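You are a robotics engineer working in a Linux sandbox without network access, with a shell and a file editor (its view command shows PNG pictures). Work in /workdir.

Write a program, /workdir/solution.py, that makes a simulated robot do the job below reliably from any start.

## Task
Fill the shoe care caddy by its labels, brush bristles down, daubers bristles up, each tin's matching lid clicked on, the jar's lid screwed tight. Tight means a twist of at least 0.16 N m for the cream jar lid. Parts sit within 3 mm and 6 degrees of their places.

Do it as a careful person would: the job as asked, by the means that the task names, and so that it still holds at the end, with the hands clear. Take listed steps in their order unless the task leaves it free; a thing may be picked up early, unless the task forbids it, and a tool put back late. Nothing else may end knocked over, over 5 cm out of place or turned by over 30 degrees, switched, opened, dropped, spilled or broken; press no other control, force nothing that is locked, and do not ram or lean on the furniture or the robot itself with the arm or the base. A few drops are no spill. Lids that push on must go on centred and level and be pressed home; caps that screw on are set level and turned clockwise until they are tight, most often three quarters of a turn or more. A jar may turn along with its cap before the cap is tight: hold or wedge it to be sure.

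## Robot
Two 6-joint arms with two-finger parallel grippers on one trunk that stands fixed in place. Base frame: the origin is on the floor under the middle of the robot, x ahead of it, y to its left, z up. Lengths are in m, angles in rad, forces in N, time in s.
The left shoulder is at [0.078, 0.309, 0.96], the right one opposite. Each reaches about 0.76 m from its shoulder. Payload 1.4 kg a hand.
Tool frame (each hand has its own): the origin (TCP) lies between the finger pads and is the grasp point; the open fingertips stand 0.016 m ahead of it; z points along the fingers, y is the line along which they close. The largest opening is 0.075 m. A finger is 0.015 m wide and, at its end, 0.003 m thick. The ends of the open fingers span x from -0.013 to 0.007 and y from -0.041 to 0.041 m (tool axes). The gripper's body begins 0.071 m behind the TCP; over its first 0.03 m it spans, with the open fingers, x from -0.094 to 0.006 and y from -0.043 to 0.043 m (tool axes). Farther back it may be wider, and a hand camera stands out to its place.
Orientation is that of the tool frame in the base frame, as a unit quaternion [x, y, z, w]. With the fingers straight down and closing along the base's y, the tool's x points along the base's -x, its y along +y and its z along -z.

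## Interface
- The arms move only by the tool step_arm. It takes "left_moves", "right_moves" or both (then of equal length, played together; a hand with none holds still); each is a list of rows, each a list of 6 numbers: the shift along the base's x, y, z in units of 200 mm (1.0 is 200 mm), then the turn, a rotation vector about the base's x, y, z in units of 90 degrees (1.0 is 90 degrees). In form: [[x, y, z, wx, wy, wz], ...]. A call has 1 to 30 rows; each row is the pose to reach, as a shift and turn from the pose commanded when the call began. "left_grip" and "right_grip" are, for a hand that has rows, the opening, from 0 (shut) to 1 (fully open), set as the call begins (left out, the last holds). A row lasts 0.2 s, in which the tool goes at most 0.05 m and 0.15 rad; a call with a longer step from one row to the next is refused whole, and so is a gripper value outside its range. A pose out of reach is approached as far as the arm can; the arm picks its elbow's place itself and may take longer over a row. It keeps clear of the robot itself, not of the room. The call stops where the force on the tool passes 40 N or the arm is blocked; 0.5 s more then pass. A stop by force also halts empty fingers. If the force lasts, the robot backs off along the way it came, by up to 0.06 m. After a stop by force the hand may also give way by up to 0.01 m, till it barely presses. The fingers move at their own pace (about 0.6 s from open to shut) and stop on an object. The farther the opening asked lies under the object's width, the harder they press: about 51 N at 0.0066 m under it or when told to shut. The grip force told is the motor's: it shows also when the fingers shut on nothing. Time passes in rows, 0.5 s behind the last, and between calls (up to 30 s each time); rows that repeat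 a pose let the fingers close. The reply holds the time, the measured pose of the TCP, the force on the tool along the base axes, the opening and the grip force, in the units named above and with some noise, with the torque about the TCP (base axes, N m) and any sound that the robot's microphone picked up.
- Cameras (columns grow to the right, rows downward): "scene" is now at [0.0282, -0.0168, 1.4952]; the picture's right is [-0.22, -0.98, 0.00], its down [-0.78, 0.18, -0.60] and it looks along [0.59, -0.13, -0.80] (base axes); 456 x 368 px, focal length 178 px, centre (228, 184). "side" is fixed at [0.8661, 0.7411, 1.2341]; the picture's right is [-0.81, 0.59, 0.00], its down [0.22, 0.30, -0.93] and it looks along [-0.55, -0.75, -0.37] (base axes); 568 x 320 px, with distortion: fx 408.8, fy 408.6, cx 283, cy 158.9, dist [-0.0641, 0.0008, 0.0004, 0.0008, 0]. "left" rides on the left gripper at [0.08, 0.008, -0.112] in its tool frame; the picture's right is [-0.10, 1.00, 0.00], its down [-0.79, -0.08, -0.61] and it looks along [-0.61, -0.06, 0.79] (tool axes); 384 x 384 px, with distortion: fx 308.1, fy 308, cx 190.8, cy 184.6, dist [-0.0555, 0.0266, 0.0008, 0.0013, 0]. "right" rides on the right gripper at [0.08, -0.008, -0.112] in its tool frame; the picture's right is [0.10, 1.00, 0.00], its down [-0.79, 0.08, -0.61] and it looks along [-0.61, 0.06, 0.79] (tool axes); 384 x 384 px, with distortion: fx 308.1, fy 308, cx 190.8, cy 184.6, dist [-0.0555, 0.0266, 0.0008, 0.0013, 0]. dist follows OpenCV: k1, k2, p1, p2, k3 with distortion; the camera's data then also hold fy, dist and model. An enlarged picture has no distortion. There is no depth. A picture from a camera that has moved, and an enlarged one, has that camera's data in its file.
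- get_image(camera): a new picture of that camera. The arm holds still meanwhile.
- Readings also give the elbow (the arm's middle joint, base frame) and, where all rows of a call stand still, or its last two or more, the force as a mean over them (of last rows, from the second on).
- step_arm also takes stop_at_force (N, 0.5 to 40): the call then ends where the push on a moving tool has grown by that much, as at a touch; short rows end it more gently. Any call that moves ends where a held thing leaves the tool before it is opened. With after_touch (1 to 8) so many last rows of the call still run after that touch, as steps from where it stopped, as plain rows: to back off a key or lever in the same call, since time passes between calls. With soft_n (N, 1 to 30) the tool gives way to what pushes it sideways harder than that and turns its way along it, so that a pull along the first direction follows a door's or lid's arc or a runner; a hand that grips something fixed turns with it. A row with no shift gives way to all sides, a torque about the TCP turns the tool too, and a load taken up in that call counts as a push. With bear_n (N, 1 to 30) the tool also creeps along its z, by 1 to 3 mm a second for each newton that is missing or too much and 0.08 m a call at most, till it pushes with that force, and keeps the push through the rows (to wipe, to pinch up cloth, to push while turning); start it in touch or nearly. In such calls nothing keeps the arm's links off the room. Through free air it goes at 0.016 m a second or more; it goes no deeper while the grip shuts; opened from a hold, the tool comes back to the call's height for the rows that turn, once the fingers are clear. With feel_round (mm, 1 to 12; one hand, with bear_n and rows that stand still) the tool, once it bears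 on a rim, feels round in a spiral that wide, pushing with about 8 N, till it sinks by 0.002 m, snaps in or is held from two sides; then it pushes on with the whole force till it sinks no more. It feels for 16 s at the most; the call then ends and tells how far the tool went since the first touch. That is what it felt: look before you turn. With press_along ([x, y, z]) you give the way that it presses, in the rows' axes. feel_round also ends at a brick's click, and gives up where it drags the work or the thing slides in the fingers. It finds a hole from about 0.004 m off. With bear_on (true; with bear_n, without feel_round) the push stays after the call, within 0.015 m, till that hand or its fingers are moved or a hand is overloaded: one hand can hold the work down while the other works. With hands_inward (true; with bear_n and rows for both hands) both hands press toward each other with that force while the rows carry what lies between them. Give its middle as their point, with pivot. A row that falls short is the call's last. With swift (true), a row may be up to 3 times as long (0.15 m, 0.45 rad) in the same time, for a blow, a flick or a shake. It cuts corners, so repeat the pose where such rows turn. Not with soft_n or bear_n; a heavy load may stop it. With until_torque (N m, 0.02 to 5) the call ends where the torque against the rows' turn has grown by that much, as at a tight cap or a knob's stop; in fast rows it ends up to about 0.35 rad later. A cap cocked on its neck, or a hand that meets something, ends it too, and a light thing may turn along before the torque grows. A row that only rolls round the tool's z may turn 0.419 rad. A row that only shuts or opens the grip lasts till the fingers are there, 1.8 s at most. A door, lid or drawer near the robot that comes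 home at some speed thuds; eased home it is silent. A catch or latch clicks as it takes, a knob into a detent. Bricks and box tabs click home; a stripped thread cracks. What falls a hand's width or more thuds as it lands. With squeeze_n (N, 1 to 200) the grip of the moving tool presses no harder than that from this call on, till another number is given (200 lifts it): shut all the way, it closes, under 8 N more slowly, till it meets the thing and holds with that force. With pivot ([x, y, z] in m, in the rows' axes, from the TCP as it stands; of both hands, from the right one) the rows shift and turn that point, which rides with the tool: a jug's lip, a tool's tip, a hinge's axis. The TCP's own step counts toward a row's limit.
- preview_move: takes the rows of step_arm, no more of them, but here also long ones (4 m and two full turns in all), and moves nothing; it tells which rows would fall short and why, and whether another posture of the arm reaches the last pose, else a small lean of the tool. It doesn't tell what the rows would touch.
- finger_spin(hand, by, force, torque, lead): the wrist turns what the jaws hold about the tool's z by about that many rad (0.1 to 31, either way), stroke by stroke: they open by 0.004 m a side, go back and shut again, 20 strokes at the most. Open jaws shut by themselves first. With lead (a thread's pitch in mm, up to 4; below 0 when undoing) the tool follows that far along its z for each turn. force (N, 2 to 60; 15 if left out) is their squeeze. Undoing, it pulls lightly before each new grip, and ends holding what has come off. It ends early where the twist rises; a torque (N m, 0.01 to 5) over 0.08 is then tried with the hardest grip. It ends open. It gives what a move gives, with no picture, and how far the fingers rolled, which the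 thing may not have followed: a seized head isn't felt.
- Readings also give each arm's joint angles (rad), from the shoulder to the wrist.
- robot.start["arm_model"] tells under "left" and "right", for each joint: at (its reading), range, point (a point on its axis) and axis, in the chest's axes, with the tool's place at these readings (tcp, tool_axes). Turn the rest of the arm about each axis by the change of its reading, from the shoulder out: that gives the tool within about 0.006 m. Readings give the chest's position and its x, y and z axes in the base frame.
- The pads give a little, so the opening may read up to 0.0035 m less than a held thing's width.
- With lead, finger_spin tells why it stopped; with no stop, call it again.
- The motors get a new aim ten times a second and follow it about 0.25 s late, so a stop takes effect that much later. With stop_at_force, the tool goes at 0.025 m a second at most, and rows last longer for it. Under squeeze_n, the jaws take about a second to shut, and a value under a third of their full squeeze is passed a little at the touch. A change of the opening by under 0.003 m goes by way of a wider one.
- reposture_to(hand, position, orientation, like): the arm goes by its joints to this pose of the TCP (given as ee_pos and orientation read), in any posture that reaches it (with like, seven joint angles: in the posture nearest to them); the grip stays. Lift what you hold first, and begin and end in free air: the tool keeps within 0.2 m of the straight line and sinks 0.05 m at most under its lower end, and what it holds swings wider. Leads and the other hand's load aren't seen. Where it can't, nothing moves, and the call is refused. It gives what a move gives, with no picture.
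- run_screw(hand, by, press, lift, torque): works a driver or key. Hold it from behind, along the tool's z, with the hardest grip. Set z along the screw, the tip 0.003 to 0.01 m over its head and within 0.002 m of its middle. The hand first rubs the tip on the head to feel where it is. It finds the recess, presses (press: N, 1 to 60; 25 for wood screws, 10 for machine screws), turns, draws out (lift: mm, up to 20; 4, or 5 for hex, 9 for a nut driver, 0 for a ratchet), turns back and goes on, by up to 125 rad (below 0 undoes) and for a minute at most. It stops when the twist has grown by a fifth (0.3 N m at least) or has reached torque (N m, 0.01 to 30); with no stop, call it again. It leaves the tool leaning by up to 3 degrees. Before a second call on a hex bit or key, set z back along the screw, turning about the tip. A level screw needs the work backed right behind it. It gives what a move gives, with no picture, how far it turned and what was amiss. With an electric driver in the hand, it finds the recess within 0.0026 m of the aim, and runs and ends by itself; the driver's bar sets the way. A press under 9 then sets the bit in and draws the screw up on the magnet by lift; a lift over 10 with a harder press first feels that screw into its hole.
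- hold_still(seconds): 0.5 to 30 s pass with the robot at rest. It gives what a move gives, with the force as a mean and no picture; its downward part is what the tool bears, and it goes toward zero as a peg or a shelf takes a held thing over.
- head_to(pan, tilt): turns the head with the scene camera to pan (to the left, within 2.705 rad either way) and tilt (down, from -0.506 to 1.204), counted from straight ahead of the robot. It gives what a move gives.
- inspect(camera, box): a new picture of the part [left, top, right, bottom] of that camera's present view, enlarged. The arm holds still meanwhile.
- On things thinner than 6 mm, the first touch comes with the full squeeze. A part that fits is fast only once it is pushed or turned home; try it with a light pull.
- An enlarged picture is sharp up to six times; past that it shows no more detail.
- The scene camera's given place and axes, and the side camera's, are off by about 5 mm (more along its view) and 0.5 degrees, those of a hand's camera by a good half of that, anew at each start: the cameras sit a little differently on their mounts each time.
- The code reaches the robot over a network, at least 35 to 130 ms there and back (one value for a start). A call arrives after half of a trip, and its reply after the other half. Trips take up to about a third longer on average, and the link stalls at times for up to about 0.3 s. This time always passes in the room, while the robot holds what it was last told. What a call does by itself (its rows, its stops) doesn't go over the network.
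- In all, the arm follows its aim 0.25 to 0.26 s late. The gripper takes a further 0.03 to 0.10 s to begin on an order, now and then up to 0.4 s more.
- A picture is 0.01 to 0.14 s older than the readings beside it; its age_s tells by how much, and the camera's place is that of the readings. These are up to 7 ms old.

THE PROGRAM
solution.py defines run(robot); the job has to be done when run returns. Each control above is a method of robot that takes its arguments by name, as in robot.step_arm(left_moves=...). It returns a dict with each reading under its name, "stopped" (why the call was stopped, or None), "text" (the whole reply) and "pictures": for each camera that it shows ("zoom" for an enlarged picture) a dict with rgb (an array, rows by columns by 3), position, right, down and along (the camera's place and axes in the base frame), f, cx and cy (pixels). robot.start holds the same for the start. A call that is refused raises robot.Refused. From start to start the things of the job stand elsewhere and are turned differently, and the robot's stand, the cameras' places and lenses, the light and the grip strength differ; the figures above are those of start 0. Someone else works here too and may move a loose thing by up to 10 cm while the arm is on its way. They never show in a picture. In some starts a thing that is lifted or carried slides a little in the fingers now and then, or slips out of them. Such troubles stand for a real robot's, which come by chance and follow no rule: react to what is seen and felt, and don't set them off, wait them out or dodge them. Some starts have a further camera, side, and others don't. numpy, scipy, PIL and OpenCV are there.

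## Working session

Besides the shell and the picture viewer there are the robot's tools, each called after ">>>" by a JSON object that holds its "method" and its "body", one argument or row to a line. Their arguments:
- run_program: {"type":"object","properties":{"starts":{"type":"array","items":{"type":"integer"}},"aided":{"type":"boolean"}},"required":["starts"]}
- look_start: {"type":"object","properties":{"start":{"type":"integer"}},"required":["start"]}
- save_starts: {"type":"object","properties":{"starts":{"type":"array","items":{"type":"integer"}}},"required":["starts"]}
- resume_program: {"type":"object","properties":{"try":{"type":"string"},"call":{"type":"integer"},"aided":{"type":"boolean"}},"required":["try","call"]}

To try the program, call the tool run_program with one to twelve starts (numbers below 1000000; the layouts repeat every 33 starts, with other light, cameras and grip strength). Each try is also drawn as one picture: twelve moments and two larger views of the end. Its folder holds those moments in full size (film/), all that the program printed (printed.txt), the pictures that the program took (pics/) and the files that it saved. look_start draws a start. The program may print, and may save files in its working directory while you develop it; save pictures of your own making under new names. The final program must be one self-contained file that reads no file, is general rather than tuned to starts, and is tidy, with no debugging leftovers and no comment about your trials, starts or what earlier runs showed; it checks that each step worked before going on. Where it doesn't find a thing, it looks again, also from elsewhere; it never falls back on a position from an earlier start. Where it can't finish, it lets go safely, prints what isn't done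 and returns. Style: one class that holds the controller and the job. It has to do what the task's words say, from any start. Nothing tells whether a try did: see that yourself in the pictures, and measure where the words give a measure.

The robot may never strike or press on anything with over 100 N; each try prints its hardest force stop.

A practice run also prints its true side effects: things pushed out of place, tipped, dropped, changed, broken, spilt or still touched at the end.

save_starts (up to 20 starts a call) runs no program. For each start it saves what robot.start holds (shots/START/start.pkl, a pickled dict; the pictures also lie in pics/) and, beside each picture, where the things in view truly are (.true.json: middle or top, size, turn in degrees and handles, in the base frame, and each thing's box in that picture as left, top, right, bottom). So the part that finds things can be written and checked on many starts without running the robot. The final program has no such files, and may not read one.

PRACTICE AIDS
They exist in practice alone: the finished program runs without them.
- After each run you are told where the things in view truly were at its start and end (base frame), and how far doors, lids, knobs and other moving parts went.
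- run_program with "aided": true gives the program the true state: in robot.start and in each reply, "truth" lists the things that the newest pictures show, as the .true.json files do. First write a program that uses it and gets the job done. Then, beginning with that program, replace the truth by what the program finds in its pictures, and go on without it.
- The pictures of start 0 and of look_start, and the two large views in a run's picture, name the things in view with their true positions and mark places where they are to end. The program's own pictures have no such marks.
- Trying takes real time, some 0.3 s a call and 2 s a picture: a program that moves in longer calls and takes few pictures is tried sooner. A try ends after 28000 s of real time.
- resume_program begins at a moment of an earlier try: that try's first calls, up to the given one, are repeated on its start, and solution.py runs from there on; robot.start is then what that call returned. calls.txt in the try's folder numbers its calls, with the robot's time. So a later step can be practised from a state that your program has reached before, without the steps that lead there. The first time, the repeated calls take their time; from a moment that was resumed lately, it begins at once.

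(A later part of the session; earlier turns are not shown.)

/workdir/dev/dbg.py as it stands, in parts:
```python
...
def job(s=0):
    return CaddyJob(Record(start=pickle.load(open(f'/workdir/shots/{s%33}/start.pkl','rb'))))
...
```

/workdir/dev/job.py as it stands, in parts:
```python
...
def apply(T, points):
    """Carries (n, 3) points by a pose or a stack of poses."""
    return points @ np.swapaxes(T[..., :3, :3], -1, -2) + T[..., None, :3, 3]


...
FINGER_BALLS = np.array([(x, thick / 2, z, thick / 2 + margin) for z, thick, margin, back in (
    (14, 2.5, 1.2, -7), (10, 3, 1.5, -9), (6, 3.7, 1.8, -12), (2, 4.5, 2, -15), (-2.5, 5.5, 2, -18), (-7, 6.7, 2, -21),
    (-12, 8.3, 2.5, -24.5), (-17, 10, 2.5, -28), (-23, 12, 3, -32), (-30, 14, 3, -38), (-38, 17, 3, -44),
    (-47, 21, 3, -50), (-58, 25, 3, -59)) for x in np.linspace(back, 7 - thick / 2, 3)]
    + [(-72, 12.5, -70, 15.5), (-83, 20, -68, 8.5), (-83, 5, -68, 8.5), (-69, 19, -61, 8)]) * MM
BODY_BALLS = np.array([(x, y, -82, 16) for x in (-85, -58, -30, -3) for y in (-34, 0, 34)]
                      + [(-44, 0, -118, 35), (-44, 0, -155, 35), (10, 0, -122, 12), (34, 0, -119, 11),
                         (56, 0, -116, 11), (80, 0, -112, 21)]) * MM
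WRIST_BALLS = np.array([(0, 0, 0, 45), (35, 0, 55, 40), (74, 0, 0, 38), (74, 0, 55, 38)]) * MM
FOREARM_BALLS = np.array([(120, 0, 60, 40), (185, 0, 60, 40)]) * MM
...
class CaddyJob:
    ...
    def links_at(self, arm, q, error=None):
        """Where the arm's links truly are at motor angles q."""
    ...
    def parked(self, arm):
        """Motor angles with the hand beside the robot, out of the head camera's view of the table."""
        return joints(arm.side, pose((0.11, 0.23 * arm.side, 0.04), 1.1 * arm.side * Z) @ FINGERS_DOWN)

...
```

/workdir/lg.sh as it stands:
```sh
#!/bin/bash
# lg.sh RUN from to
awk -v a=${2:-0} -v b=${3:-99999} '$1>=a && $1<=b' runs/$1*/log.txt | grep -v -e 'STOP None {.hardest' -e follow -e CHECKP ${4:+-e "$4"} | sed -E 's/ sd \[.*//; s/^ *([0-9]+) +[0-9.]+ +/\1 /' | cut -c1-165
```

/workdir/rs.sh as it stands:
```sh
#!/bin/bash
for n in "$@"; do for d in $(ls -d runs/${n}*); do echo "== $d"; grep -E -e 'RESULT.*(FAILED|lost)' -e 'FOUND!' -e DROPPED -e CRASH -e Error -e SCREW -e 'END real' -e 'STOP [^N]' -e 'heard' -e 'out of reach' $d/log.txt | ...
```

>>> {"method": "run_program", "body": {
  "starts": [79,80,84,85,87,94,30,27,15,24],
  "aided": true
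}}

```text
start 79: the program ran to its end; ended at 1692 s after 933 calls; force stops 0; side effects: none; picture: runs/045_start79/film.png
truly, at the start (base frame, m): black wax tin middle [0.39, 0.255, 0.775], turned -90.0 degrees; brown wax tin middle [0.482, 0.437, 0.764], turned 100.0 degrees; red wax tin middle [0.525, 0.232, 0.775], turned -42.0 degrees; shoe cream jar middle [0.55, 0.345, 0.787], turned -90.0 degrees; horsehair brush middle [0.53, -0.315, 0.779], turned 0.0 degrees; suede block middle [0.637, 0.089, 0.763], turned -95.0 degrees; black dauber middle [0.456, 0.213, 0.811], turned 174.0 degrees; white dauber middle [0.405, 0.193, 0.811], turned -92.0 degrees; black wax lid middle [0.545, -0.235, 0.769], turned -90.0 degrees; brown wax lid middle [0.325, -0.199, 0.766], turned 156.0 degrees; red wax lid middle [0.339, -0.349, 0.769], turned 109.0 degrees; cream jar lid middle [0.354, 0.361, 0.769], turned 38.0 degrees; shoe care work board middle [0.465, 0.0, 0.768], turned -90.0 degrees; shoe care caddy middle [0.485, 0.0, 0.782], turned -90.0 degrees; shoe cleaner spray bottle middle [0.696, -0.414, 0.872], turned -174.0 degrees
truly, at the end (base frame, m): black wax tin middle [0.45, 0.11, 0.785], turned 164.0 degrees; brown wax tin middle [0.45, 0.036, 0.785], turned -8.0 degrees; red wax tin middle [0.449, -0.039, 0.785], turned -124.0 degrees; shoe cream jar middle [0.45, -0.112, 0.797], turned -179.0 degrees; horsehair brush middle [0.551, 0.082, 0.789], turned 90.0 degrees; suede block middle [0.55, -0.023, 0.788], turned 90.0 degrees; black dauber middle [0.551, -0.075, 0.821], turned 115.0 degrees; white dauber middle [0.552, -0.125, 0.821], turned -167.0 degrees; black wax lid middle [0.45, 0.11, 0.794], turned -30.0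 degrees; brown wax lid middle [0.45, 0.036, 0.794], turned -54.0 degrees; red wax lid middle [0.449, -0.039, 0.794], turned 154.0 degrees; cream jar lid middle [0.45, -0.112, 0.819], turned 54.0 degrees; measuring jug middle [0.15, -0.83, 0.872], turned 110.0 degrees; sponge middle [-0.02, -0.8, 0.816]
The caddy is filled and all lids are on.

start 80: the program ran to its end; ended at 1489 s after 862 calls; force stops 0; side effects: none; picture: runs/045_start80/film.png
truly, at the start (base frame, m): black wax tin middle [0.465, 0.265, 0.775], turned 3.0 degrees; brown wax tin middle [0.555, 0.333, 0.775], turned -16.0 degrees; red wax tin middle [0.59, 0.255, 0.775], turned -90.0 degrees; shoe cream jar middle [0.581, 0.466, 0.773], turned -8.0 degrees; horsehair brush middle [0.613, -0.375, 0.779], turned 79.0 degrees; suede block middle [0.368, -0.207, 0.773], turned -48.0 degrees; black dauber middle [0.535, 0.226, 0.811], turned 5.0 degrees; white dauber middle [0.48, 0.19, 0.811], turned -90.0 degrees; black wax lid middle [0.595, -0.235, 0.769], turned -90.0 degrees; brown wax lid middle [0.378, -0.285, 0.767], turned -142.0 degrees; red wax lid middle [0.508, -0.415, 0.767], turned 149.0 degrees; cream jar lid middle [0.396, 0.391, 0.769], turned 78.0 degrees; shoe care work board middle [0.515, 0.0, 0.768], turned -90.0 degrees; shoe care caddy middle [0.535, 0.0, 0.782], turned -90.0 degrees
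truly, at the end (base frame, m): black wax tin middle [0.5, 0.111, 0.785], turned -179.0 degrees; brown wax tin middle [0.5, 0.037, 0.785], turned -63.0 degrees; red wax tin middle [0.5, -0.037, 0.785], turned -151.0 degrees; shoe cream jar middle [0.499, -0.111, 0.797], turned -112.0 degrees; horsehair brush middle [0.598, 0.083, 0.789], turned 90.0 degrees; suede block middle [0.6, -0.022, 0.788], turned 90.0 degrees; black dauber middle [0.601, -0.074, 0.821], turned 5.0 degrees; white dauber middle [0.601, -0.124, 0.821], turned -119.0 degrees; black wax lid middle [0.5, 0.111, 0.794], turned -32.0 degrees; brown wax lid middle [0.5, 0.037, 0.794], turned -113.0 degrees; red wax lid middle [0.5, -0.037, 0.794], turned -91.0 degrees; cream jar lid middle [0.499, -0.111, 0.819], turned 111.0 degrees; measuring jug middle [0.2, -0.83, 0.872], turned 110.0 degrees; sponge middle [0.03, -0.8, 0.816]
truly, parts that move: spray trigger turns from 0 (shut) to 20 (open) degrees: -0 at the start, -0 to -0 on the way, -0 at the end
The caddy is filled and all lids are on.

start 84: the program ran to its end; ended at 1119 s after 642 calls; force stops 0; side effects: none; picture: runs/045_start84/film.png
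truly, at the start (base frame, m): black wax tin middle [0.332, 0.166, 0.775], turned 96.0 degrees; brown wax tin middle [0.411, 0.317, 0.775], turned 70.0 degrees; red wax tin middle [0.48, 0.214, 0.775], turned -179.0 degrees; shoe cream jar middle [0.492, 0.42, 0.772], turned -1.0 degrees; horsehair brush middle [0.492, -0.421, 0.779], turned -83.0 degrees; suede block middle [0.586, -0.027, 0.763], turned -67.0 degrees; black dauber middle [0.445, 0.14, 0.811], turned -90.0 degrees; white dauber middle [0.404, 0.147, 0.811], turned 10.0 degrees; black wax lid middle [0.495, -0.285, 0.769], turned -90.0 degrees; brown wax lid middle [0.375, -0.307, 0.769], turned 55.0 degrees; red wax lid middle [0.406, -0.408, 0.769], turned -108.0 degrees; cream jar lid middle [0.309, 0.347, 0.769], turned 167.0 degrees; shoe care caddy middle [0.435, -0.05, 0.782], turned -90.0 degrees; shoe care work board middle [0.415, -0.05, 0.768], turned -90.0 degrees; lower side post middle [0.684, 0.142, 0.832], turned -88.0 degrees; spare rack shelf middle [0.69, 0.312, 0.758], turned -94.0 degrees
truly, at the end (base frame, m): black wax tin middle [0.399, 0.06, 0.785], turned 82.0 degrees; brown wax tin middle [0.399, -0.014, 0.785], turned 24.0 degrees; red wax tin middle [0.399, -0.088, 0.785], turned 123.0 degrees; shoe cream jar middle [0.4, -0.16, 0.797], turned 166.0 degrees; horsehair brush middle [0.501, 0.032, 0.789], turned 90.0 degrees; suede block middle [0.5, -0.071, 0.788], turned -90.0 degrees; black dauber middle [0.502, -0.124, 0.821], turned 179.0 degrees; white dauber middle [0.502, -0.174, 0.821], turned -35.0 degrees; black wax lid middle [0.399, 0.06, 0.794], turned -44.0 degrees; brown wax lid middle [0.399, -0.014, 0.794], turned 129.0 degrees; red wax lid middle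 [0.399, -0.088, 0.794], turned -32.0 degrees; cream jar lid middle [0.4, -0.16, 0.819], turned 155.0 degrees; measuring jug middle [0.1, -0.88, 0.872], turned 110.0 degrees
truly, parts that move: spray trigger turns from 0 (shut) to 20 (open) degrees: -0 at the start, -0 to -0 on the way, -0 at the end
The caddy is filled and all lids are on.

start 85: the program ran to its end; ended at 1030 s after 597 calls; force stops 0; side effects: none; picture: runs/045_start85/film.png
truly, at the start (base frame, m): black wax tin middle [0.311, 0.206, 0.775], turned -78.0 degrees; brown wax tin middle [0.331, 0.375, 0.77], turned -3.0 degrees; red wax tin middle [0.434, 0.234, 0.775], turned 1.0 degrees; shoe cream jar middle [0.451, 0.332, 0.787], turned -89.0 degrees; horsehair brush middle [0.407, -0.452, 0.779], turned 72.0 degrees; suede block middle [0.518, -0.145, 0.772], turned -43.0 degrees; black dauber middle [0.395, 0.14, 0.811], turned -90.0 degrees; white dauber middle [0.33, 0.14, 0.811], turned -90.0 degrees; black wax lid middle [0.46, -0.327, 0.769], turned 95.0 degrees; brown wax lid middle [0.241, -0.322, 0.769], turned 87.0 degrees; red wax lid middle [0.287, -0.441, 0.769], turned 13.0 degrees; cream jar lid middle [0.25, 0.36, 0.767], turned -74.0 degrees; shoe care caddy middle [0.385, -0.05, 0.782], turned -90.0 degrees; shoe care work board middle [0.365, -0.05, 0.768], turned -90.0 degrees; lower side post middle [0.641, -0.1, 0.832], turned -88.0 degrees; loose side post middle [0.661, -0.005, 0.926], turned -112.0 degrees
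truly, at the end (base frame, m): black wax tin middle [0.35, 0.061, 0.785], turned -167.0 degrees; brown wax tin middle [0.349, -0.014, 0.785], turned -138.0 degrees; red wax tin middle [0.35, -0.088, 0.785], turned -1.0 degrees; shoe cream jar middle [0.349, -0.161, 0.797], turned 126.0 degrees; horsehair brush middle [0.451, 0.032, 0.789], turned -90.0 degrees; suede block middle [0.449, -0.072, 0.788], turned -90.0 degrees; black dauber middle [0.451, -0.124, 0.821], turned -151.0 degrees; white dauber middle [0.451, -0.174, 0.821], turned -107.0 degrees; black wax lid middle [0.35, 0.061, 0.794], turned 155.0 degrees; brown wax lid middle [0.349, -0.014, 0.794], turned -154.0 degrees; red wax lid middle [0.35, -0.088, 0.794], turned 85.0 degrees; cream jar lid middle [0.349, -0.161, 0.819], turned -73.0 degrees; measuring jug middle [0.05, -0.88, 0.872], turned 110.0 degrees
truly, parts that move: spray trigger turns from 0 (shut) to 20 (open) degrees: -0 at the start, -0 to -0 on the way, -0 at the end
The caddy is filled and all lids are on.

start 87: the program ran to its end; ended at 1033 s after 576 calls; force stops 0; side effects: none; picture: runs/045_start87/film.png
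truly, at the start (base frame, m): black wax tin middle [0.236, 0.129, 0.775], turned -48.0 degrees; brown wax tin middle [0.361, 0.19, 0.775], turned 73.0 degrees; red wax tin middle [0.44, 0.155, 0.775], turned -90.0 degrees; shoe cream jar middle [0.45, 0.245, 0.787], turned -90.0 degrees; horsehair brush middle [0.365, -0.377, 0.779], turned -85.0 degrees; suede block middle [0.536, -0.1, 0.763], turned -122.0 degrees; black dauber middle [0.419, 0.091, 0.811], turned -75.0 degrees; white dauber middle [0.33, 0.09, 0.811], turned -90.0 degrees; black wax lid middle [0.445, -0.335, 0.769], turned -90.0 degrees; brown wax lid middle [0.228, -0.335, 0.768], turned 43.0 degrees; red wax lid middle [0.313, -0.524, 0.765], turned -69.0 degrees; cream jar lid middle [0.229, 0.329, 0.764], turned -47.0 degrees; shoe care caddy middle [0.385, -0.1, 0.782], turned -90.0 degrees; shoe care work board middle [0.365, -0.1, 0.768], turned -90.0 degrees; loose side post middle [0.661, -0.055, 0.926], turned -112.0 degrees; lower side post middle [0.641, -0.15, 0.832], turned -88.0 degrees
truly, at the end (base frame, m): black wax tin middle [0.349, 0.01, 0.785], turned 31.0 degrees; brown wax tin middle [0.349, -0.064, 0.785], turned -27.0 degrees; red wax tin middle [0.349, -0.137, 0.785], turned -43.0 degrees; shoe cream jar middle [0.35, -0.21, 0.797], turned 141.0 degrees; horsehair brush middle [0.449, -0.017, 0.789], turned 90.0 degrees; suede block middle [0.536, -0.1, 0.763], turned -122.0 degrees; black dauber middle [0.452, -0.174, 0.821], turned -106.0 degrees; white dauber middle [0.452, -0.224, 0.821], turned -164.0 degrees; black wax lid middle [0.349, 0.01, 0.794], turned 1.0 degrees; brown wax lid middle [0.349, -0.064, 0.794], turned 85.0 degrees; red wax lid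 middle [0.349, -0.137, 0.794], turned 49.0 degrees; cream jar lid middle [0.35, -0.21, 0.819], turned 34.0 degrees; measuring jug middle [0.05, -0.93, 0.872], turned 110.0 degrees
truly, parts that move: spray trigger turns from 0 (shut) to 20 (open) degrees: -0 at the start, -0 to -0 on the way, -0 at the end
Not done: suede block.

start 94: the program ran to its end; ended at 1017 s after 582 calls; force stops 0; side effects: none; picture: runs/045_start94/film.png
truly, at the start (base frame, m): black wax tin middle [0.216, 0.187, 0.77], turned -126.0 degrees; brown wax tin middle [0.323, 0.386, 0.764], turned 101.0 degrees; red wax tin middle [0.44, 0.205, 0.775], turned -90.0 degrees; shoe cream jar middle [0.436, 0.268, 0.787], turned 93.0 degrees; horsehair brush middle [0.432, -0.394, 0.779], turned 4.0 degrees; suede block middle [0.246, -0.374, 0.778], turned 40.0 degrees; black dauber middle [0.395, 0.14, 0.811], turned -90.0 degrees; white dauber middle [0.292, 0.131, 0.811], turned -83.0 degrees; black wax lid middle [0.454, -0.292, 0.769], turned 167.0 degrees; brown wax lid middle [0.221, -0.209, 0.765], turned 167.0 degrees; red wax lid middle [0.317, -0.363, 0.769], turned 165.0 degrees; cream jar lid middle [0.228, 0.275, 0.768], turned -5.0 degrees; spray trigger middle [0.622, -0.462, 0.948], turned to -0.0 degrees (shut 0.0, open 20.0); lower side post middle [0.634, 0.142, 0.832], turned -88.0 degrees; shoe care work board middle [0.365, -0.05, 0.768], turned -90.0 degrees; shoe cleaner spray bottle middle [0.596, -0.464, 0.872], turned -174.0 degrees
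truly, at the end (base frame, m): black wax tin middle [0.349, 0.061, 0.785], turned -118.0 degrees; brown wax tin middle [0.348, -0.014, 0.785], turned -31.0 degrees; red wax tin middle [0.348, -0.087, 0.785], turned 163.0 degrees; shoe cream jar middle [0.348, -0.161, 0.797], turned -38.0 degrees; horsehair brush middle [0.451, 0.034, 0.789], turned 90.0 degrees; suede block middle [0.45, -0.07, 0.788], turned -90.0 degrees; black dauber middle [0.451, -0.124, 0.821], turned -135.0 degrees; white dauber middle [0.451, -0.174, 0.821], turned -113.0 degrees; black wax lid middle [0.349, 0.061, 0.794], turned 31.0 degrees; brown wax lid middle [0.348, -0.014, 0.794], turned -40.0 degrees; red wax lid middle [0.348, -0.087, 0.794], turned -117.0 degrees; cream jar lid middle [0.348, -0.161, 0.819], turned 59.0 degrees; measuring jug middle [0.05, -0.88, 0.872], turned 110.0 degrees
truly, parts that move: spray trigger turns from 0 (shut) to 20 (open) degrees: -0 at the start, -0 to -0 on the way, -0 at the end
The caddy is filled and all lids are on.

start 30: the program ran to its end; ended at 1087 s after 589 calls; force stops 1, the hardest at 40 N; side effects: none; picture: runs/045_start30/film.png
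truly, at the start (base frame, m): black wax tin middle [0.239, 0.172, 0.775], turned -101.0 degrees; brown wax tin middle [0.365, 0.245, 0.775], turned -90.0 degrees; red wax tin middle [0.434, 0.163, 0.775], turned -176.0 degrees; shoe cream jar middle [0.446, 0.27, 0.787], turned 26.0 degrees; horsehair brush middle [0.431, -0.494, 0.779], turned 79.0 degrees; suede block middle [0.22, -0.075, 0.774], turned 45.0 degrees; black dauber middle [0.395, 0.09, 0.811], turned -90.0 degrees; white dauber middle [0.346, 0.117, 0.811], turned 111.0 degrees; black wax lid middle [0.442, -0.356, 0.769], turned -23.0 degrees; brown wax lid middle [0.228, -0.379, 0.767], turned 4.0 degrees; red wax lid middle [0.316, -0.486, 0.769], turned -23.0 degrees; cream jar lid middle [0.275, 0.307, 0.769], turned 71.0 degrees; shoe care caddy middle [0.385, -0.1, 0.782], turned -90.0 degrees; shoe care work board middle [0.365, -0.1, 0.768], turned -90.0 degrees; loose side post middle [0.661, -0.055, 0.926], turned -112.0 degrees; lower side post middle [0.634, 0.092, 0.832], turned -88.0 degrees
truly, at the end (base frame, m): black wax tin middle [0.349, 0.011, 0.785], turned 123.0 degrees; brown wax tin middle [0.349, -0.064, 0.785], turned -119.0 degrees; red wax tin middle [0.349, -0.137, 0.785], turned 94.0 degrees; shoe cream jar middle [0.35, -0.21, 0.797], turned -122.0 degrees; horsehair brush middle [0.45, -0.018, 0.789], turned -89.0 degrees; suede block middle [0.449, -0.121, 0.788], turned 90.0 degrees; black dauber middle [0.451, -0.174, 0.821], turned -135.0 degrees; white dauber middle [0.452, -0.224, 0.821], turned 21.0 degrees; black wax lid middle [0.349, 0.011, 0.794], turned 68.0 degrees; brown wax lid middle [0.349, -0.064, 0.794], turned 65.0 degrees; red wax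 lid middle [0.349, -0.137, 0.794], turned 37.0 degrees; cream jar lid middle [0.35, -0.21, 0.819], turned -32.0 degrees; measuring jug middle [0.05, -0.93, 0.872], turned 110.0 degrees
truly, parts that move: spray trigger turns from 0 (shut) to 20 (open) degrees: -0 at the start, -0 to -0 on the way, -0 at the end
The caddy is filled and all lids are on.

start 27: the program ran to its end; ended at 1096 s after 631 calls; force stops 0; side effects: none; picture: runs/045_start27/film.png
truly, at the start (base frame, m): black wax tin middle [0.334, 0.269, 0.775], turned 11.0 degrees; brown wax tin middle [0.365, 0.345, 0.775], turned -90.0 degrees; red wax tin middle [0.44, 0.255, 0.775], turned -90.0 degrees; shoe cream jar middle [0.438, 0.386, 0.787], turned -99.0 degrees; horsehair brush middle [0.43, -0.315, 0.779], turned 0.0 degrees; suede block middle [0.518, 0.069, 0.767], turned 7.0 degrees; black dauber middle [0.395, 0.19, 0.811], turned -90.0 degrees; white dauber middle [0.33, 0.19, 0.811], turned -90.0 degrees; black wax lid middle [0.445, -0.235, 0.769], turned -90.0 degrees; brown wax lid middle [0.222, -0.235, 0.766], turned -13.0 degrees; red wax lid middle [0.282, -0.341, 0.769], turned -86.0 degrees; cream jar lid middle [0.3, 0.437, 0.758], turned -54.0 degrees; spray trigger middle [0.622, -0.412, 0.948], turned to -0.0 degrees (shut 0.0, open 20.0); shoe cleaner spray bottle middle [0.596, -0.414, 0.872], turned -174.0 degrees; shoe care work board middle [0.365, 0.0, 0.768], turned -90.0 degrees; shoe care caddy middle [0.385, 0.0, 0.782], turned -90.0 degrees
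truly, at the end (base frame, m): black wax tin middle [0.35, 0.111, 0.785], turned -34.0 degrees; brown wax tin middle [0.349, 0.036, 0.785], turned -149.0 degrees; red wax tin middle [0.35, -0.038, 0.785], turned -135.0 degrees; shoe cream jar middle [0.35, -0.112, 0.797], turned 132.0 degrees; horsehair brush middle [0.451, 0.083, 0.789], turned 90.0 degrees; suede block middle [0.45, -0.022, 0.788], turned -90.0 degrees; black dauber middle [0.452, -0.075, 0.821], turned -102.0 degrees; white dauber middle [0.452, -0.125, 0.821], turned -121.0 degrees; black wax lid middle [0.35, 0.111, 0.794], turned 134.0 degrees; brown wax lid middle [0.349, 0.036, 0.794], turned -41.0 degrees; red wax lid middle [0.35, -0.038, 0.794], turned -13.0 degrees; cream jar lid middle [0.35, -0.112, 0.819], turned -140.0 degrees; measuring jug middle [0.05, -0.83, 0.872], turned 110.0 degrees
truly, parts that move: spray trigger turns from 0 (shut) to 20 (open) degrees: -0 at the start, -0 to -0 on the way, -0 at the end
The caddy is filled and all lids are on.

start 15: the program ran to its end; ended at 968 s after 560 calls; force stops 0; side effects: none; picture: runs/045_start15/film.png
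truly, at the start (base frame, m): black wax tin middle [0.339, 0.106, 0.775], turned -148.0 degrees; brown wax tin middle [0.365, 0.195, 0.775], turned -90.0 degrees; red wax tin middle [0.44, 0.105, 0.775], turned -90.0 degrees; shoe cream jar middle [0.418, 0.32, 0.772], turned -178.0 degrees; horsehair brush middle [0.434, -0.512, 0.779], turned 93.0 degrees; suede block middle [0.378, -0.576, 0.767], turned -170.0 degrees; black dauber middle [0.395, 0.04, 0.811], turned -90.0 degrees; white dauber middle [0.27, 0.075, 0.811], turned -80.0 degrees; black wax lid middle [0.445, -0.385, 0.769], turned -90.0 degrees; brown wax lid middle [0.224, -0.449, 0.766], turned -69.0 degrees; red wax lid middle [0.254, -0.537, 0.769], turned 7.0 degrees; cream jar lid middle [0.246, 0.192, 0.769], turned 170.0 degrees; shoe care caddy middle [0.385, -0.15, 0.782], turned -90.0 degrees; shoe care work board middle [0.365, -0.15, 0.768], turned -90.0 degrees; loose side post middle [0.661, -0.105, 0.926], turned -112.0 degrees; lower side post middle [0.641, -0.2, 0.832], turned -88.0 degrees
truly, at the end (base frame, m): black wax tin middle [0.349, -0.039, 0.785], turned 141.0 degrees; brown wax tin middle [0.349, -0.114, 0.785], turned -30.0 degrees; red wax tin middle [0.349, -0.188, 0.785], turned -120.0 degrees; shoe cream jar middle [0.35, -0.261, 0.797], turned -50.0 degrees; horsehair brush middle [0.448, -0.067, 0.789], turned -90.0 degrees; suede block middle [0.45, -0.171, 0.788], turned -90.0 degrees; black dauber middle [0.451, -0.224, 0.821], turned -119.0 degrees; white dauber middle [0.451, -0.274, 0.821], turned -125.0 degrees; black wax lid middle [0.349, -0.039, 0.794], turned 60.0 degrees; brown wax lid middle [0.349, -0.114, 0.794], turned -8.0 degrees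; red wax lid middle [0.349, -0.188, 0.794], turned 82.0 degrees; cream jar lid middle [0.35, -0.261, 0.819], turned 156.0 degrees
truly, parts that move: spray trigger turns from 0 (shut) to 20 (open) degrees: -0 at the start, -0 to -0 on the way, -0 at the end
The caddy is filled and all lids are on.

start 24: the program ran to its end; ended at 1097 s after 597 calls; force stops 0; side effects: none; picture: runs/045_start24/film.png
truly, at the start (base frame, m): black wax tin middle [0.257, 0.212, 0.775], turned -163.0 degrees; brown wax tin middle [0.342, 0.31, 0.775], turned -42.0 degrees; red wax tin middle [0.44, 0.205, 0.775], turned -90.0 degrees; shoe cream jar middle [0.458, 0.417, 0.772], turned 177.0 degrees; horsehair brush middle [0.424, -0.417, 0.779], turned 131.0 degrees; suede block middle [0.235, -0.056, 0.778], turned 131.0 degrees; black dauber middle [0.395, 0.14, 0.811], turned -90.0 degrees; white dauber middle [0.364, 0.187, 0.811], turned -112.0 degrees; black wax lid middle [0.445, -0.285, 0.769], turned -90.0 degrees; brown wax lid middle [0.223, -0.292, 0.766], turned -58.0 degrees; red wax lid middle [0.286, -0.402, 0.769], turned 171.0 degrees; cream jar lid middle [0.232, 0.359, 0.765], turned 138.0 degrees; shoe care caddy middle [0.385, -0.05, 0.782], turned -90.0 degrees; shoe care work board middle [0.365, -0.05, 0.768], turned -90.0 degrees; lower side post middle [0.634, 0.142, 0.832], turned -88.0 degrees; spare rack shelf middle [0.64, 0.312, 0.758], turned -94.0 degrees
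truly, at the end (base frame, m): black wax tin middle [0.348, 0.061, 0.785], turned -135.0 degrees; brown wax tin middle [0.349, -0.014, 0.785], turned -73.0 degrees; red wax tin middle [0.349, -0.088, 0.785], turned -45.0 degrees; shoe cream jar middle [0.348, -0.161, 0.797], turned -20.0 degrees; horsehair brush middle [0.448, 0.032, 0.789], turned -90.0 degrees; suede block middle [0.45, -0.071, 0.788], turned 90.0 degrees; black dauber middle [0.451, -0.124, 0.821], turned -91.0 degrees; white dauber middle [0.451, -0.174, 0.821], turned 157.0 degrees; black wax lid middle [0.348, 0.061, 0.794], turned -15.0 degrees; brown wax lid middle [0.349, -0.014, 0.794], turned -73.0 degrees; red wax lid middle [0.349, -0.088, 0.794], turned -115.0 degrees; cream jar lid middle [0.348, -0.161, 0.819], turned -116.0 degrees; measuring jug middle [0.05, -0.88, 0.872], turned 110.0 degrees; spray trigger middle [0.622, -0.462, 0.948], turned to -0.0 degrees (shut 0.0, open 20.0)
truly, parts that move: spray trigger turns from 0 (shut) to 20 (open) degrees: -0 at the start, -0 to -0 on the way, -0 at the end
The caddy is filled and all lids are on.
```

```bash
cd /workdir; sort -n /tmp/mem.txt | tail -1; ./rs.sh 045 | cut -c1-165; grep -h 'PLAN suede' runs/045_start87/log.txt | head -4; grep -h 'suede' runs/045_start87/log.txt | head -4
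```

```text
1361
== runs/045_start15
 111  234.1 RESULT brush rH0.2@5 FAILED calls 38 (62.7 80.1 11.4 t1.3) true [63. 81. 28.] t0 y-90.0 est-true [-0.1 -0.6  1.9]
 475  838.6 SCREW True drag 0.09 rel 358.0
 560  967.5 END real 1097 s cpu 116 undone []
== runs/045_start24
 115  245.7   CALL step_arm {} STOP stopped in row 9 (left hand): the held thing left the tool; the commanded pose is now the measured one {'stopped in row 9 (left h
 117  247.7  DROPPED black tin (-108.6 239.6 88.3 t179.8)
 117  247.7 RESULT black tin lH0.1@0 FAILED calls 11  
 477  904.0 SCREW True drag 0.1 rel 359.0
 491  929.1 RESULT black dauber lH0.2@35 lost calls 5  
 597 1097.0 END real 1245 s cpu 152 undone []
== runs/045_start27
  34  106.0   CALL step_arm {} STOP stopped in row 11 (right hand): the arm was blocked; the commanded pose is now the measured one {'the right forearm leant on some
  44  126.3   CALL step_arm {} STOP stopped in row 4 (right hand): the arm was blocked; the commanded pose is now the measured one {'the right forearm leant on somet
 157  330.6   CALL step_arm {} STOP stopped in row 8 (right hand): the arm was blocked; the commanded pose is now the measured one {'the right forearm leant on somet
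 251  492.2   CALL step_arm {} STOP stopped in row 11 (right hand): the arm was blocked; the commanded pose is now the measured one {'the right forearm leant on some
 309  589.4   CALL step_arm {} STOP stopped in row 26 (right hand): the arm was blocked; the commanded pose is now the measured one {'the right forearm leant on some
 353  660.4   CALL step_arm {} STOP stopped in row 11 (right hand): the arm was blocked (forearm on something outside); the commanded pose is now the measured one {'
 424  774.0   CALL step_arm {} STOP stopped in row 10 (right hand): the arm was blocked; the commanded pose is now the measured one {'the right forearm leant on some
 513  909.2   CALL step_arm {} STOP stopped in row 3 (left hand): the arm was blocked; the commanded pose is now the measured one {'stopped in row 3 (left hand)': 't
 516  913.6   CALL step_arm {} STOP stopped in row 5 (left hand): the arm was blocked; the commanded pose is now the measured one {'stopped in row 5 (left hand)': 't
 540  949.8 SCREW True drag 0.1 rel 360.0
 631 1095.3 END real 1217 s cpu 86 undone []
== runs/045_start30
  53  145.0   CALL step_arm {} STOP stopped in row 3 (right hand): the force on the tool passed its limit at 40 N (the readings are from after the stop); the command
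  68  168.1 RESULT suede block rH0.4@0 lost calls 3  
 407  765.8   CALL step_arm {'bear_n': 9, 'feel_round': 4, 'press_along': [0, 0, -1]} STOP stopped in row 3 (left hand): it sank and bears again, or is held from two
 512  954.5 SCREW True drag 0.1 rel 360.0
 589 1086.3 END real 1201 s cpu 114 undone []
== runs/045_start79
 148  326.4 RESULT suede block lH3.0@-35 lost calls 5  
 257  532.4   CALL step_arm {'bear_n': 9, 'feel_round': 4, 'press_along': [0, 0, -1]} STOP None {'left hand out of reach, approached as far as the arm can': "row 3 (
 280  567.6 RESULT suede block lH1.4@45 FAILED calls 81 (44.0 288.5 -0.6 t0.6) true [ 40. 288.  17.] t0 y180.0 est-true [ 3.9  0.4 -0.6]
 409  773.2 RESULT suede block lH1.8@45 FAILED calls 125 (-124.6 117.9 0.1 t0.3) true [-124.  118.   17.] t0 y150.0 est-true [-0.7 -0.1  0.1]
 521  959.8   CALL step_arm {'bear_n': 9, 'feel_round': 4, 'press_along': [0, 0, -1]} STOP stopped in row 3 (right hand): it sank and bears again, or is held from tw
 803 1446.2 SCREW True drag 0.095 rel 360.0
 919 1671.6   CALL step_arm {'bear_n': 9, 'feel_round': 4, 'press_along': [0, 0, -1]} STOP stopped in row 3 (left hand): it sank and bears again, or is held from two
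 933 1691.8 END real 1981 s cpu 187 undone []
== runs/045_start80
 112  249.5   CALL step_arm {'bear_n': 9, 'feel_round': 4, 'press_along': [0, 0, -1]} STOP stopped in row 3 (left hand): it sank and bears again, or is held from two
 704 1261.2   CALL step_arm {} STOP stopped in row 5 (right hand): the arm was blocked; the commanded pose is now the measured one {'stopped in row 5 (right hand)': 
 714 1280.4   CALL step_arm {} STOP stopped in row 5 (right hand): the arm was blocked; the commanded pose is now the measured one {'stopped in row 5 (right hand)': 
 720 1287.9 SCREW True drag 0.09 rel 360.0
 862 1488.4 END real 1651 s cpu 221 undone []
== runs/045_start84
  95  220.4   CALL step_arm {'bear_n': 9, 'feel_round': 4, 'press_along': [0, 0, -1]} STOP stopped in row 3 (right hand): it sank and bears again, or is held from tw
 541  964.2 SCREW True drag 0.12 rel 359.0
 642 1119.0 END real 1272 s cpu 148 undone []
== runs/045_start85
 397  696.5   CALL step_arm {'bear_n': 9, 'feel_round': 4, 'press_along': [0, 0, -1]} STOP stopped in row 3 (left hand): it sank and bears again, or is held from two
 509  890.5 SCREW True drag 0.095 rel 360.0
 597 1030.0 END real 1193 s cpu 115 undone []
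== runs/045_start87
  81  186.3   CALL step_arm {} STOP stopped in row 8 (left hand): the held thing left the tool; the commanded pose is now the measured one {'stopped in row 8 (left h
  83  188.4  DROPPED black tin (-143.2 226.1 121.7 t170.8)
  83  188.4 RESULT black tin lH0.4@-10 FAILED calls 11  
 285  534.2 RESULT red tin lH0.6@-10 lost calls 4  
 490  891.4 SCREW True drag 0.1 rel 360.0
 576 1032.8 END real 1104 s cpu 112 undone ['suede block']
== runs/045_start94
 494  875.1 SCREW True drag 0.1 rel 360.0
 582 1017.1 END real 1109 s cpu 96 undone []
  36  108.4 PLAN suede block NONE 0.2s
  72  166.4 PLAN suede block NONE 0.3s
  88  196.8 PLAN suede block NONE 0.2s
 113  247.5 PLAN suede block NONE 0.2s
   8    9.7  found v1 suede block m 1.67 (160.8 14.6 1.4 t88.7) true [151.   0.   2.] t90 y-122.0 est-true [ 0.6  0.4 -0.2]
  36  108.4 PLAN suede block NONE 0.2s
  72  166.4 PLAN suede block NONE 0.3s
  88  196.8 PLAN suede block NONE 0.2s
```

```bash
cd /workdir && grep -e 'leant' runs/045_start27/log.txt | sed -E 's/.*(leant[^}]{0,80}).*/\1/' | head -8; grep -E '^ +(3[0-6]|4[2-6]|51[0-7]) ' runs/045_start27/log.txt | cut -c1-150; grep -l leant runs/04[35]*/log.txt; cat dev/t28.py; ./lg.sh 045_start30 40 70 ' cal '
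```

```text
leant on something, up to 12 N': ''
leant on something, up to 8 N': ''
leant on something, up to 9 N': ''
leant on something, up to 9 N': ''
leant on something, up to 8 N': ''
leant on something, up to 8 N': ''
leant on something, up to 10 N': ''
leant on something, up to 9 N': ''
  30   97.8  cal right v10 sup 0.72 n 47 jump [0.1 0.1 -1.6 | 0.9 0.2 -0.1] sd [2.1 0.5 1.5 | 0.2 0.3 0.1]
  31  102.1  follow right True dq [-0.2  0.   0.  -0.3  0.1 -0.1]
  32  102.1  cal right v11 sup 0.80 n 37 jump [0.0 2.1 0.7 | 0.4 -0.5 -0.2] sd [0.6 0.8 1.5 | 0.3 0.3 0.1]
  32  102.1 PLAN suede block lH0.8@35 1.4s
  32  102.1 CHECKPOINT 32 MOVE suede block lH0.8@35
  34  106.0   CALL step_arm {} STOP stopped in row 11 (right hand): the arm was blocked; the commanded pose is now the measured one {'the right forear
  35  106.8  follow right False dq [ 6.5  2.6  4.3 -3.  -2.1  8.3]
  42  123.6  grip 0.0 -> 24.7 54.3
  42  123.6  pick True
  44  126.3   CALL step_arm {} STOP stopped in row 4 (right hand): the arm was blocked; the commanded pose is now the measured one {'the right forearm
  45  127.2  follow right False dq [ 3.8  0.9  2.6  2.  -0.7  3.2]
 510  904.9  press ask 32 a30 F [-1.4  1.5 26.6] Mz 0.12 [-2.9 4.2 -6.9 | 0.7 0.3 -0.3]
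 511  906.5  press ask 34 a45 F [-1.6 -0.4 30. ] Mz 0.19 [-2.9 4.4 -9.2 | 0.8 0.4 -0.2]
 512  908.1  press ask 34 a60 F [ 0.  -0.9 31.2] Mz 0.13 [-3.0 4.2 -9.4 | 0.6 0.3 0.1]
 513  909.2   CALL step_arm {} STOP stopped in row 3 (left hand): the arm was blocked; the commanded pose is now the measured one {'stopped in row 3 (
 514  910.0  press ask 33 a75 F [-1.8  1.8  0.1] Mz 0.06 [-0.1 -2.1 1.9 | -1.0 -0.2 11.8]
 515  912.2  press ask 30 a90 F [-4.4  4.7 27.1] Mz 0.05 [-1.7 3.9 -9.5 | 1.3 0.9 0.5]
 516  913.6   CALL step_arm {} STOP stopped in row 5 (left hand): the arm was blocked; the commanded pose is now the measured one {'stopped in row 5 (
 517  914.4  press ask 30 a105 F [ 0.7 -2.2  1.5] Mz 0.04 [0.4 -2.1 1.7 | -0.5 0.5 5.4]
runs/045_start27/log.txt
# t28.py run state side q... : nearest obstacles for these joint angles
from dbg import *
from debug import Debug
run,n,side=sys.argv[1],int(sys.argv[2]),int(sys.argv[3]); J=blank(); vars(J).update(pickle.load(open(f'/workdir/runs/{run}/state{n}.pkl','rb')))
arm=J.arms[side]; q=np.array(sys.argv[5:],float)*DEG; op=float(sys.argv[4])*MM
_,el,wr,_,tool=J.links_at(arm,q); f=FINGER_BALLS[:,:3]+op/2*Y; out=[]
print('tool',(tool[:3,3]/MM).round(1),'z',tool[:3,2],'y',tool[:3,1])
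for n,T,P,B in (('fin+',tool,f,FINGER_BALLS),('fin-',tool,f*(1,-1,1),FINGER_BALLS),('body',tool,BODY_BALLS[:,:3],BODY_BALLS),('wrist',wr,WRIST_BALLS[:,:3],WRIST_BALLS),('fore',el,FOREARM_BALLS[:,:3],FOREARM_BALLS)):
    c=apply(T,P)
    D=[('trunk',box_distance(apply(inv(J.base),c),TRUNK))]+[('G%d'%i,box_distance(c,[b])) for i,b in enumerate(GROUND)]+[('K%d'%i,box_distance(c,[b])) for i,b in enumerate(KEEP_OUT)]+[(o.name,shape_distance(o.shape,o.pose,c)) for o in J.parts if o.pose is not None]
    for m,d in D:
        k=(d-B[:,3]).argmin(); out.append((round((d-B[:,3])[k]/MM,1),f'{n}({B[k,0]/MM:.0f},{B[k,2]/MM:.0f})-{m}',(c[k]/MM).round().tolist()))
for o in sorted(out)[:7]: print(o)
40 located suede block merit 1.74 sup 0.76 n 70 [-0.1 0.2 0.5 | -0.7 -0.9 0.1] (-157.5 25.1 -2.4 t25.7)
43 settle 0.6 in 2 miss [-0.3 -0.7 -0.5 | -0.1 -0.3 0.5]
44 grip 0.0 -> 25.2 53.9
44 pick True
49 hold suede block sup 0.77 n 38 change [3.6 -0.6 4.1 | 1.5 -3.0 -1.2] (-126.4 -177.6 12.0 t4.1) true [-127. -178.   31.] t2 y-57.0 est-true [-0.1  1.4 -2.1]
52 hold suede block sup 0.76 n 38 change [0.1 -0.1 -0.1 | 0.4 0.1 0.1] (-124.8 -182.1 14.9 t0.6) true [-124. -183.   33.] t1 y-59.0 est-true [-0.9  1.  -1.1]
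53 CALL step_arm {} STOP stopped in row 3 (right hand): the force on the tool passed its limit at 40 N (the readings are from after the stop); the commanded pose is 
54 settle 1.8 in 2 miss [0.5 -0.1 5.4 | -0.1 0.2 0.1]
55 lower stopped 13.3 above (-125.5 -180.3 13.3 t1.5) F [ 0.5 -1.7 10. ] [-0.97 -0.58 -0.03]
59 grip 39.7 -> 39.9 0.0
61 located suede block merit 1.83 sup 0.76 n 70 [0.3 3.8 -14.2 | -0.6 -1.6 0.4] (-124.9 -176.9 -0.1 t0.7)
61 RESULT suede block rr4.6@-50L24(-127,-180,t0) moved calls 25 (-124.9 -176.9 -0.1 t0.7) true [-125. -177.   17.] t0 y-60.0 est-true [-0.  -0.  -0.1]
65 PLAN suede block rH0.4@0 0.5s
68 located suede block merit 0.29 sup 0.16 n 70 [3.4 -13.4 18.2 | -70.1 -58.3 14.1] (-121.5 -190.2 18.1 t90.7)
68 RESULT suede block rH0.4@0 lost calls 3  
```

View /workdir/runs/045_start27/film.png

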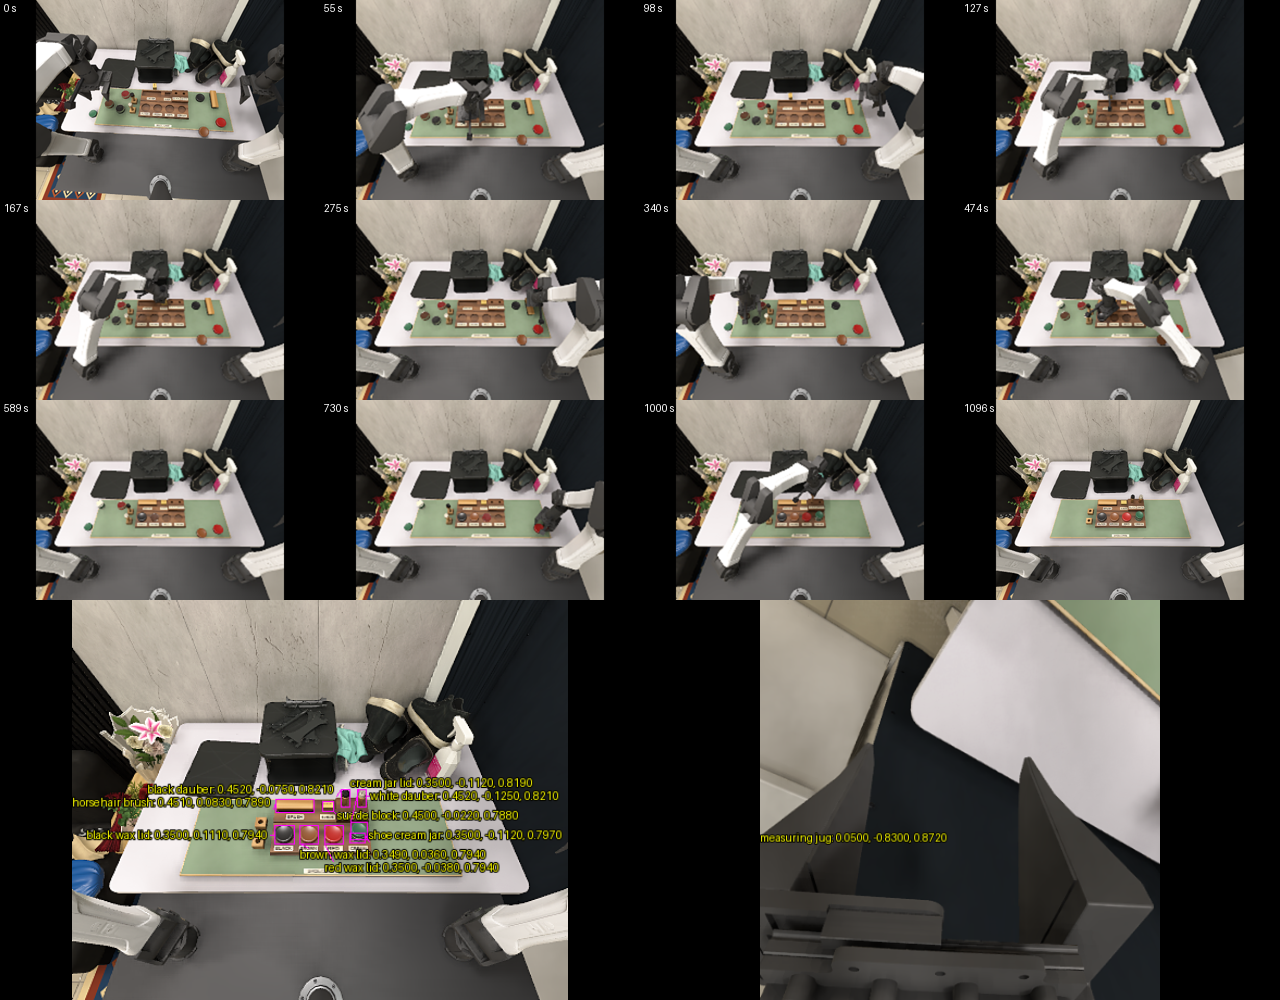

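```bash
cd /workdir/dev && cat > t31.py <<'EOF'
from dbg import *
J=job(27); arm=J.arms[1]; cam=np.array([.03,0,1.495])
def balls(q):
    sh,el,wr,_,tool=J.links_at(arm,q); f=FINGER_BALLS[:,:3]+.0376*Y
    up=np.array([(0,0,z,.04) for z in (.05,.13,.2,.264)]); fo=np.array([(.0,0,0,.045),(.06,0,.06,.04)])
    G=((tool,f,FINGER_BALLS),(tool,f*(1,-1,1),FINGER_BALLS),(tool,BODY_BALLS[:,:3],BODY_BALLS),(wr,WRIST_BALLS[:,:3],WRIST_BALLS),(el,FOREARM_BALLS[:,:3],FOREARM_BALLS),(sh,up[:,:3],up),(el,fo[:,:3],fo))
    return np.vstack([apply(T,P) for T,P,B in G]),np.concatenate([B[:,3] for T,P,B in G]),tool
def rate(q):
    c,r,tool=balls(q); s=(cam[2]-.76)/np.maximum(cam[2]-c[:,2],.01); p=cam+(c-cam)*s[:,None]
    d=np.maximum(.23-p[:,0],-.70-p[:,1])-r*s
    return (c[:,1]-r).min(),d[:-6].min(),d[-6:].min(),tool[:3,3],(c[:,2]-r)[:-6].min()
print(J.parked(arm),rate(J.parked(arm)))
R=[]
for az in (.8,.9,1.,1.1,1.2,1.3):
  for l in np.arange(-.6,.3,.1):
    for e in np.arange(1.2,2.5,.1):
      for w in (.9,1.1,1.3):
        q=np.array([-az,l,e,w,np.pi/2,0]); a=rate(q)
        if a[0]>-.615 and a[4]>.97: R.append((a[1],q,a))
for d,q,a in sorted(R,key=lambda x:-x[0])[:14]: print(q,'wall %.3f shadow %.3f %.3f'%a[:3],a[3],'low %.3f'%a[4])
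EOF
python t31.py
```

```text
[-1.12  0.1   1.64  1.4   1.57 -0.02] (np.float64(-0.6585645656524741), np.float64(0.02790081922908387), np.float64(0.00768473342272985), array([ 0.17, -0.53,  1.  ]), np.float64(0.9828682295801016))
[-0.8  -0.2   1.2   0.9   1.57  0.  ] wall -0.595 shadow 0.575 0.060 [ 0.31 -0.55  1.28] low 1.221
[-1.   -0.2   1.2   1.1   1.57  0.  ] wall -0.611 shadow 0.512 0.047 [ 0.24 -0.57  1.24] low 1.208
[-0.8  -0.3   1.2   0.9   1.57  0.  ] wall -0.570 shadow 0.483 0.089 [ 0.28 -0.53  1.31] low 1.240
[-0.9  -0.3   1.2   0.9   1.57  0.  ] wall -0.590 shadow 0.483 0.089 [ 0.26 -0.55  1.31] low 1.240
[-0.9  -0.3   1.2   1.1   1.57  0.  ] wall -0.571 shadow 0.483 0.089 [ 0.25 -0.53  1.27] low 1.224
[-1.   -0.3   1.2   0.9   1.57  0.  ] wall -0.606 shadow 0.483 0.086 [ 0.23 -0.57  1.31] low 1.240
[-1.   -0.3   1.2   1.1   1.57  0.  ] wall -0.586 shadow 0.483 0.086 [ 0.22 -0.55  1.27] low 1.224
[-1.1  -0.3   1.2   1.1   1.57  0.  ] wall -0.599 shadow 0.483 0.073 [ 0.2  -0.56  1.27] low 1.224
[-1.2  -0.3   1.2   1.1   1.57  0.  ] wall -0.608 shadow 0.482 0.060 [ 0.17 -0.58  1.27] low 1.224
[-1.3  -0.3   1.2   1.1   1.57  0.  ] wall -0.614 shadow 0.482 0.046 [ 0.14 -0.59  1.27] low 1.224
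[-0.9  -0.2   1.2   1.1   1.57  0.  ] wall -0.594 shadow 0.482 0.054 [ 0.26 -0.56  1.24] low 1.208
[-1.   -0.3   1.3   0.9   1.57  0.  ] wall -0.613 shadow 0.482 0.086 [ 0.24 -0.58  1.27] low 1.215
[-0.9  -0.3   1.3   0.9   1.57  0.  ] wall -0.596 shadow 0.479 0.089 [ 0.27 -0.56  1.27] low 1.215
[-0.8  -0.3   1.3   0.9   1.57  0.  ] wall -0.576 shadow 0.476 0.089 [ 0.29 -0.54  1.27] low 1.215
```

```bash
cd /workdir/dev && sed -i '/^R=\[\]/,$d' t31.py && cat >> t31.py <<'EOF'
for q in ([-1.0,-.1,1.7,1.35],[-.95,-.1,1.65,1.35],[-1.0,-.15,1.7,1.35],[-.9,-.1,1.65,1.35],[-.9,0,1.6,1.35],[-1,-.2,1.7,1.3]):
    q=np.r_[q,np.pi/2,0]; a=rate(q); print(q,'wall %.3f shadow %.3f %.3f'%a[:3],a[3],'low %.3f'%a[4])
EOF
python t31.py; cd ..; grep -E '^ +(5[0-4]) ' runs/045_start30/log.txt | cut -c1-700; grep -E '^5[23] ' runs/045_start30/kicks.txt; sed -n '52,54p' runs/045_start30/calls.txt | cut -c1-600
```

```text
[-1.12  0.1   1.64  1.4   1.57 -0.02] (np.float64(-0.6585645656524741), np.float64(0.02790081922908387), np.float64(0.00768473342272985), array([ 0.17, -0.53,  1.  ]), np.float64(0.9828682295801016))
[-1.   -0.1   1.7   1.35  1.57  0.  ] wall -0.602 shadow 0.034 0.006 [ 0.19 -0.5   1.03] low 1.014
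[-0.95 -0.1   1.65  1.35  1.57  0.  ] wall -0.599 shadow 0.053 0.007 [ 0.21 -0.5   1.04] low 1.026
[-1.   -0.15  1.7   1.35  1.57  0.  ] wall -0.595 shadow 0.047 0.027 [ 0.19 -0.5   1.04] low 1.025
[-0.9  -0.1   1.65  1.35  1.57  0.  ] wall -0.592 shadow 0.038 0.008 [ 0.22 -0.5   1.04] low 1.026
[-0.9   0.    1.6   1.35  1.57  0.  ] wall -0.609 shadow 0.041 0.019 [ 0.23 -0.51  1.03] low 1.015
[-1.   -0.2   1.7   1.3   1.57  0.  ] wall -0.594 shadow 0.079 0.047 [ 0.19 -0.51  1.05] low 1.037
  50  142.4  follow right True dq [-0.1 -0.  -0.5 -0.3  0.2 -0.1]
  52  143.6  cal right v16 sup 0.76 n 79 jump [-0.5 0.5 0.3 | -0.0 -0.0 0.1] sd [0.2 0.3 0.3 | 0.1 0.2 0.1]
  52  143.6  hold suede block sup 0.76 n 38 change [0.1 -0.1 -0.1 | 0.4 0.1 0.1] (-124.8 -182.1 14.9 t0.6) true [-124. -183.   33.] t1 y-59.0 est-true [-0.9  1.  -1.1]
  53  145.0   CALL step_arm {} STOP stopped in row 3 (right hand): the force on the tool passed its limit at 40 N (the readings are from after the stop); the commanded pose is now the measured one {'stopped in row 3 (right hand)': 'the force on the tool passed its limit at 40 N (the readings are from after the stop); the commanded pose is now the measured one'}
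  54  145.8  settle 1.8 in 2 miss [0.5 -0.1 5.4 | -0.1 0.2 0.1]
52 143.7 s inspect
53 145.0 s step_arm
54 145.8 s reposture_to
```

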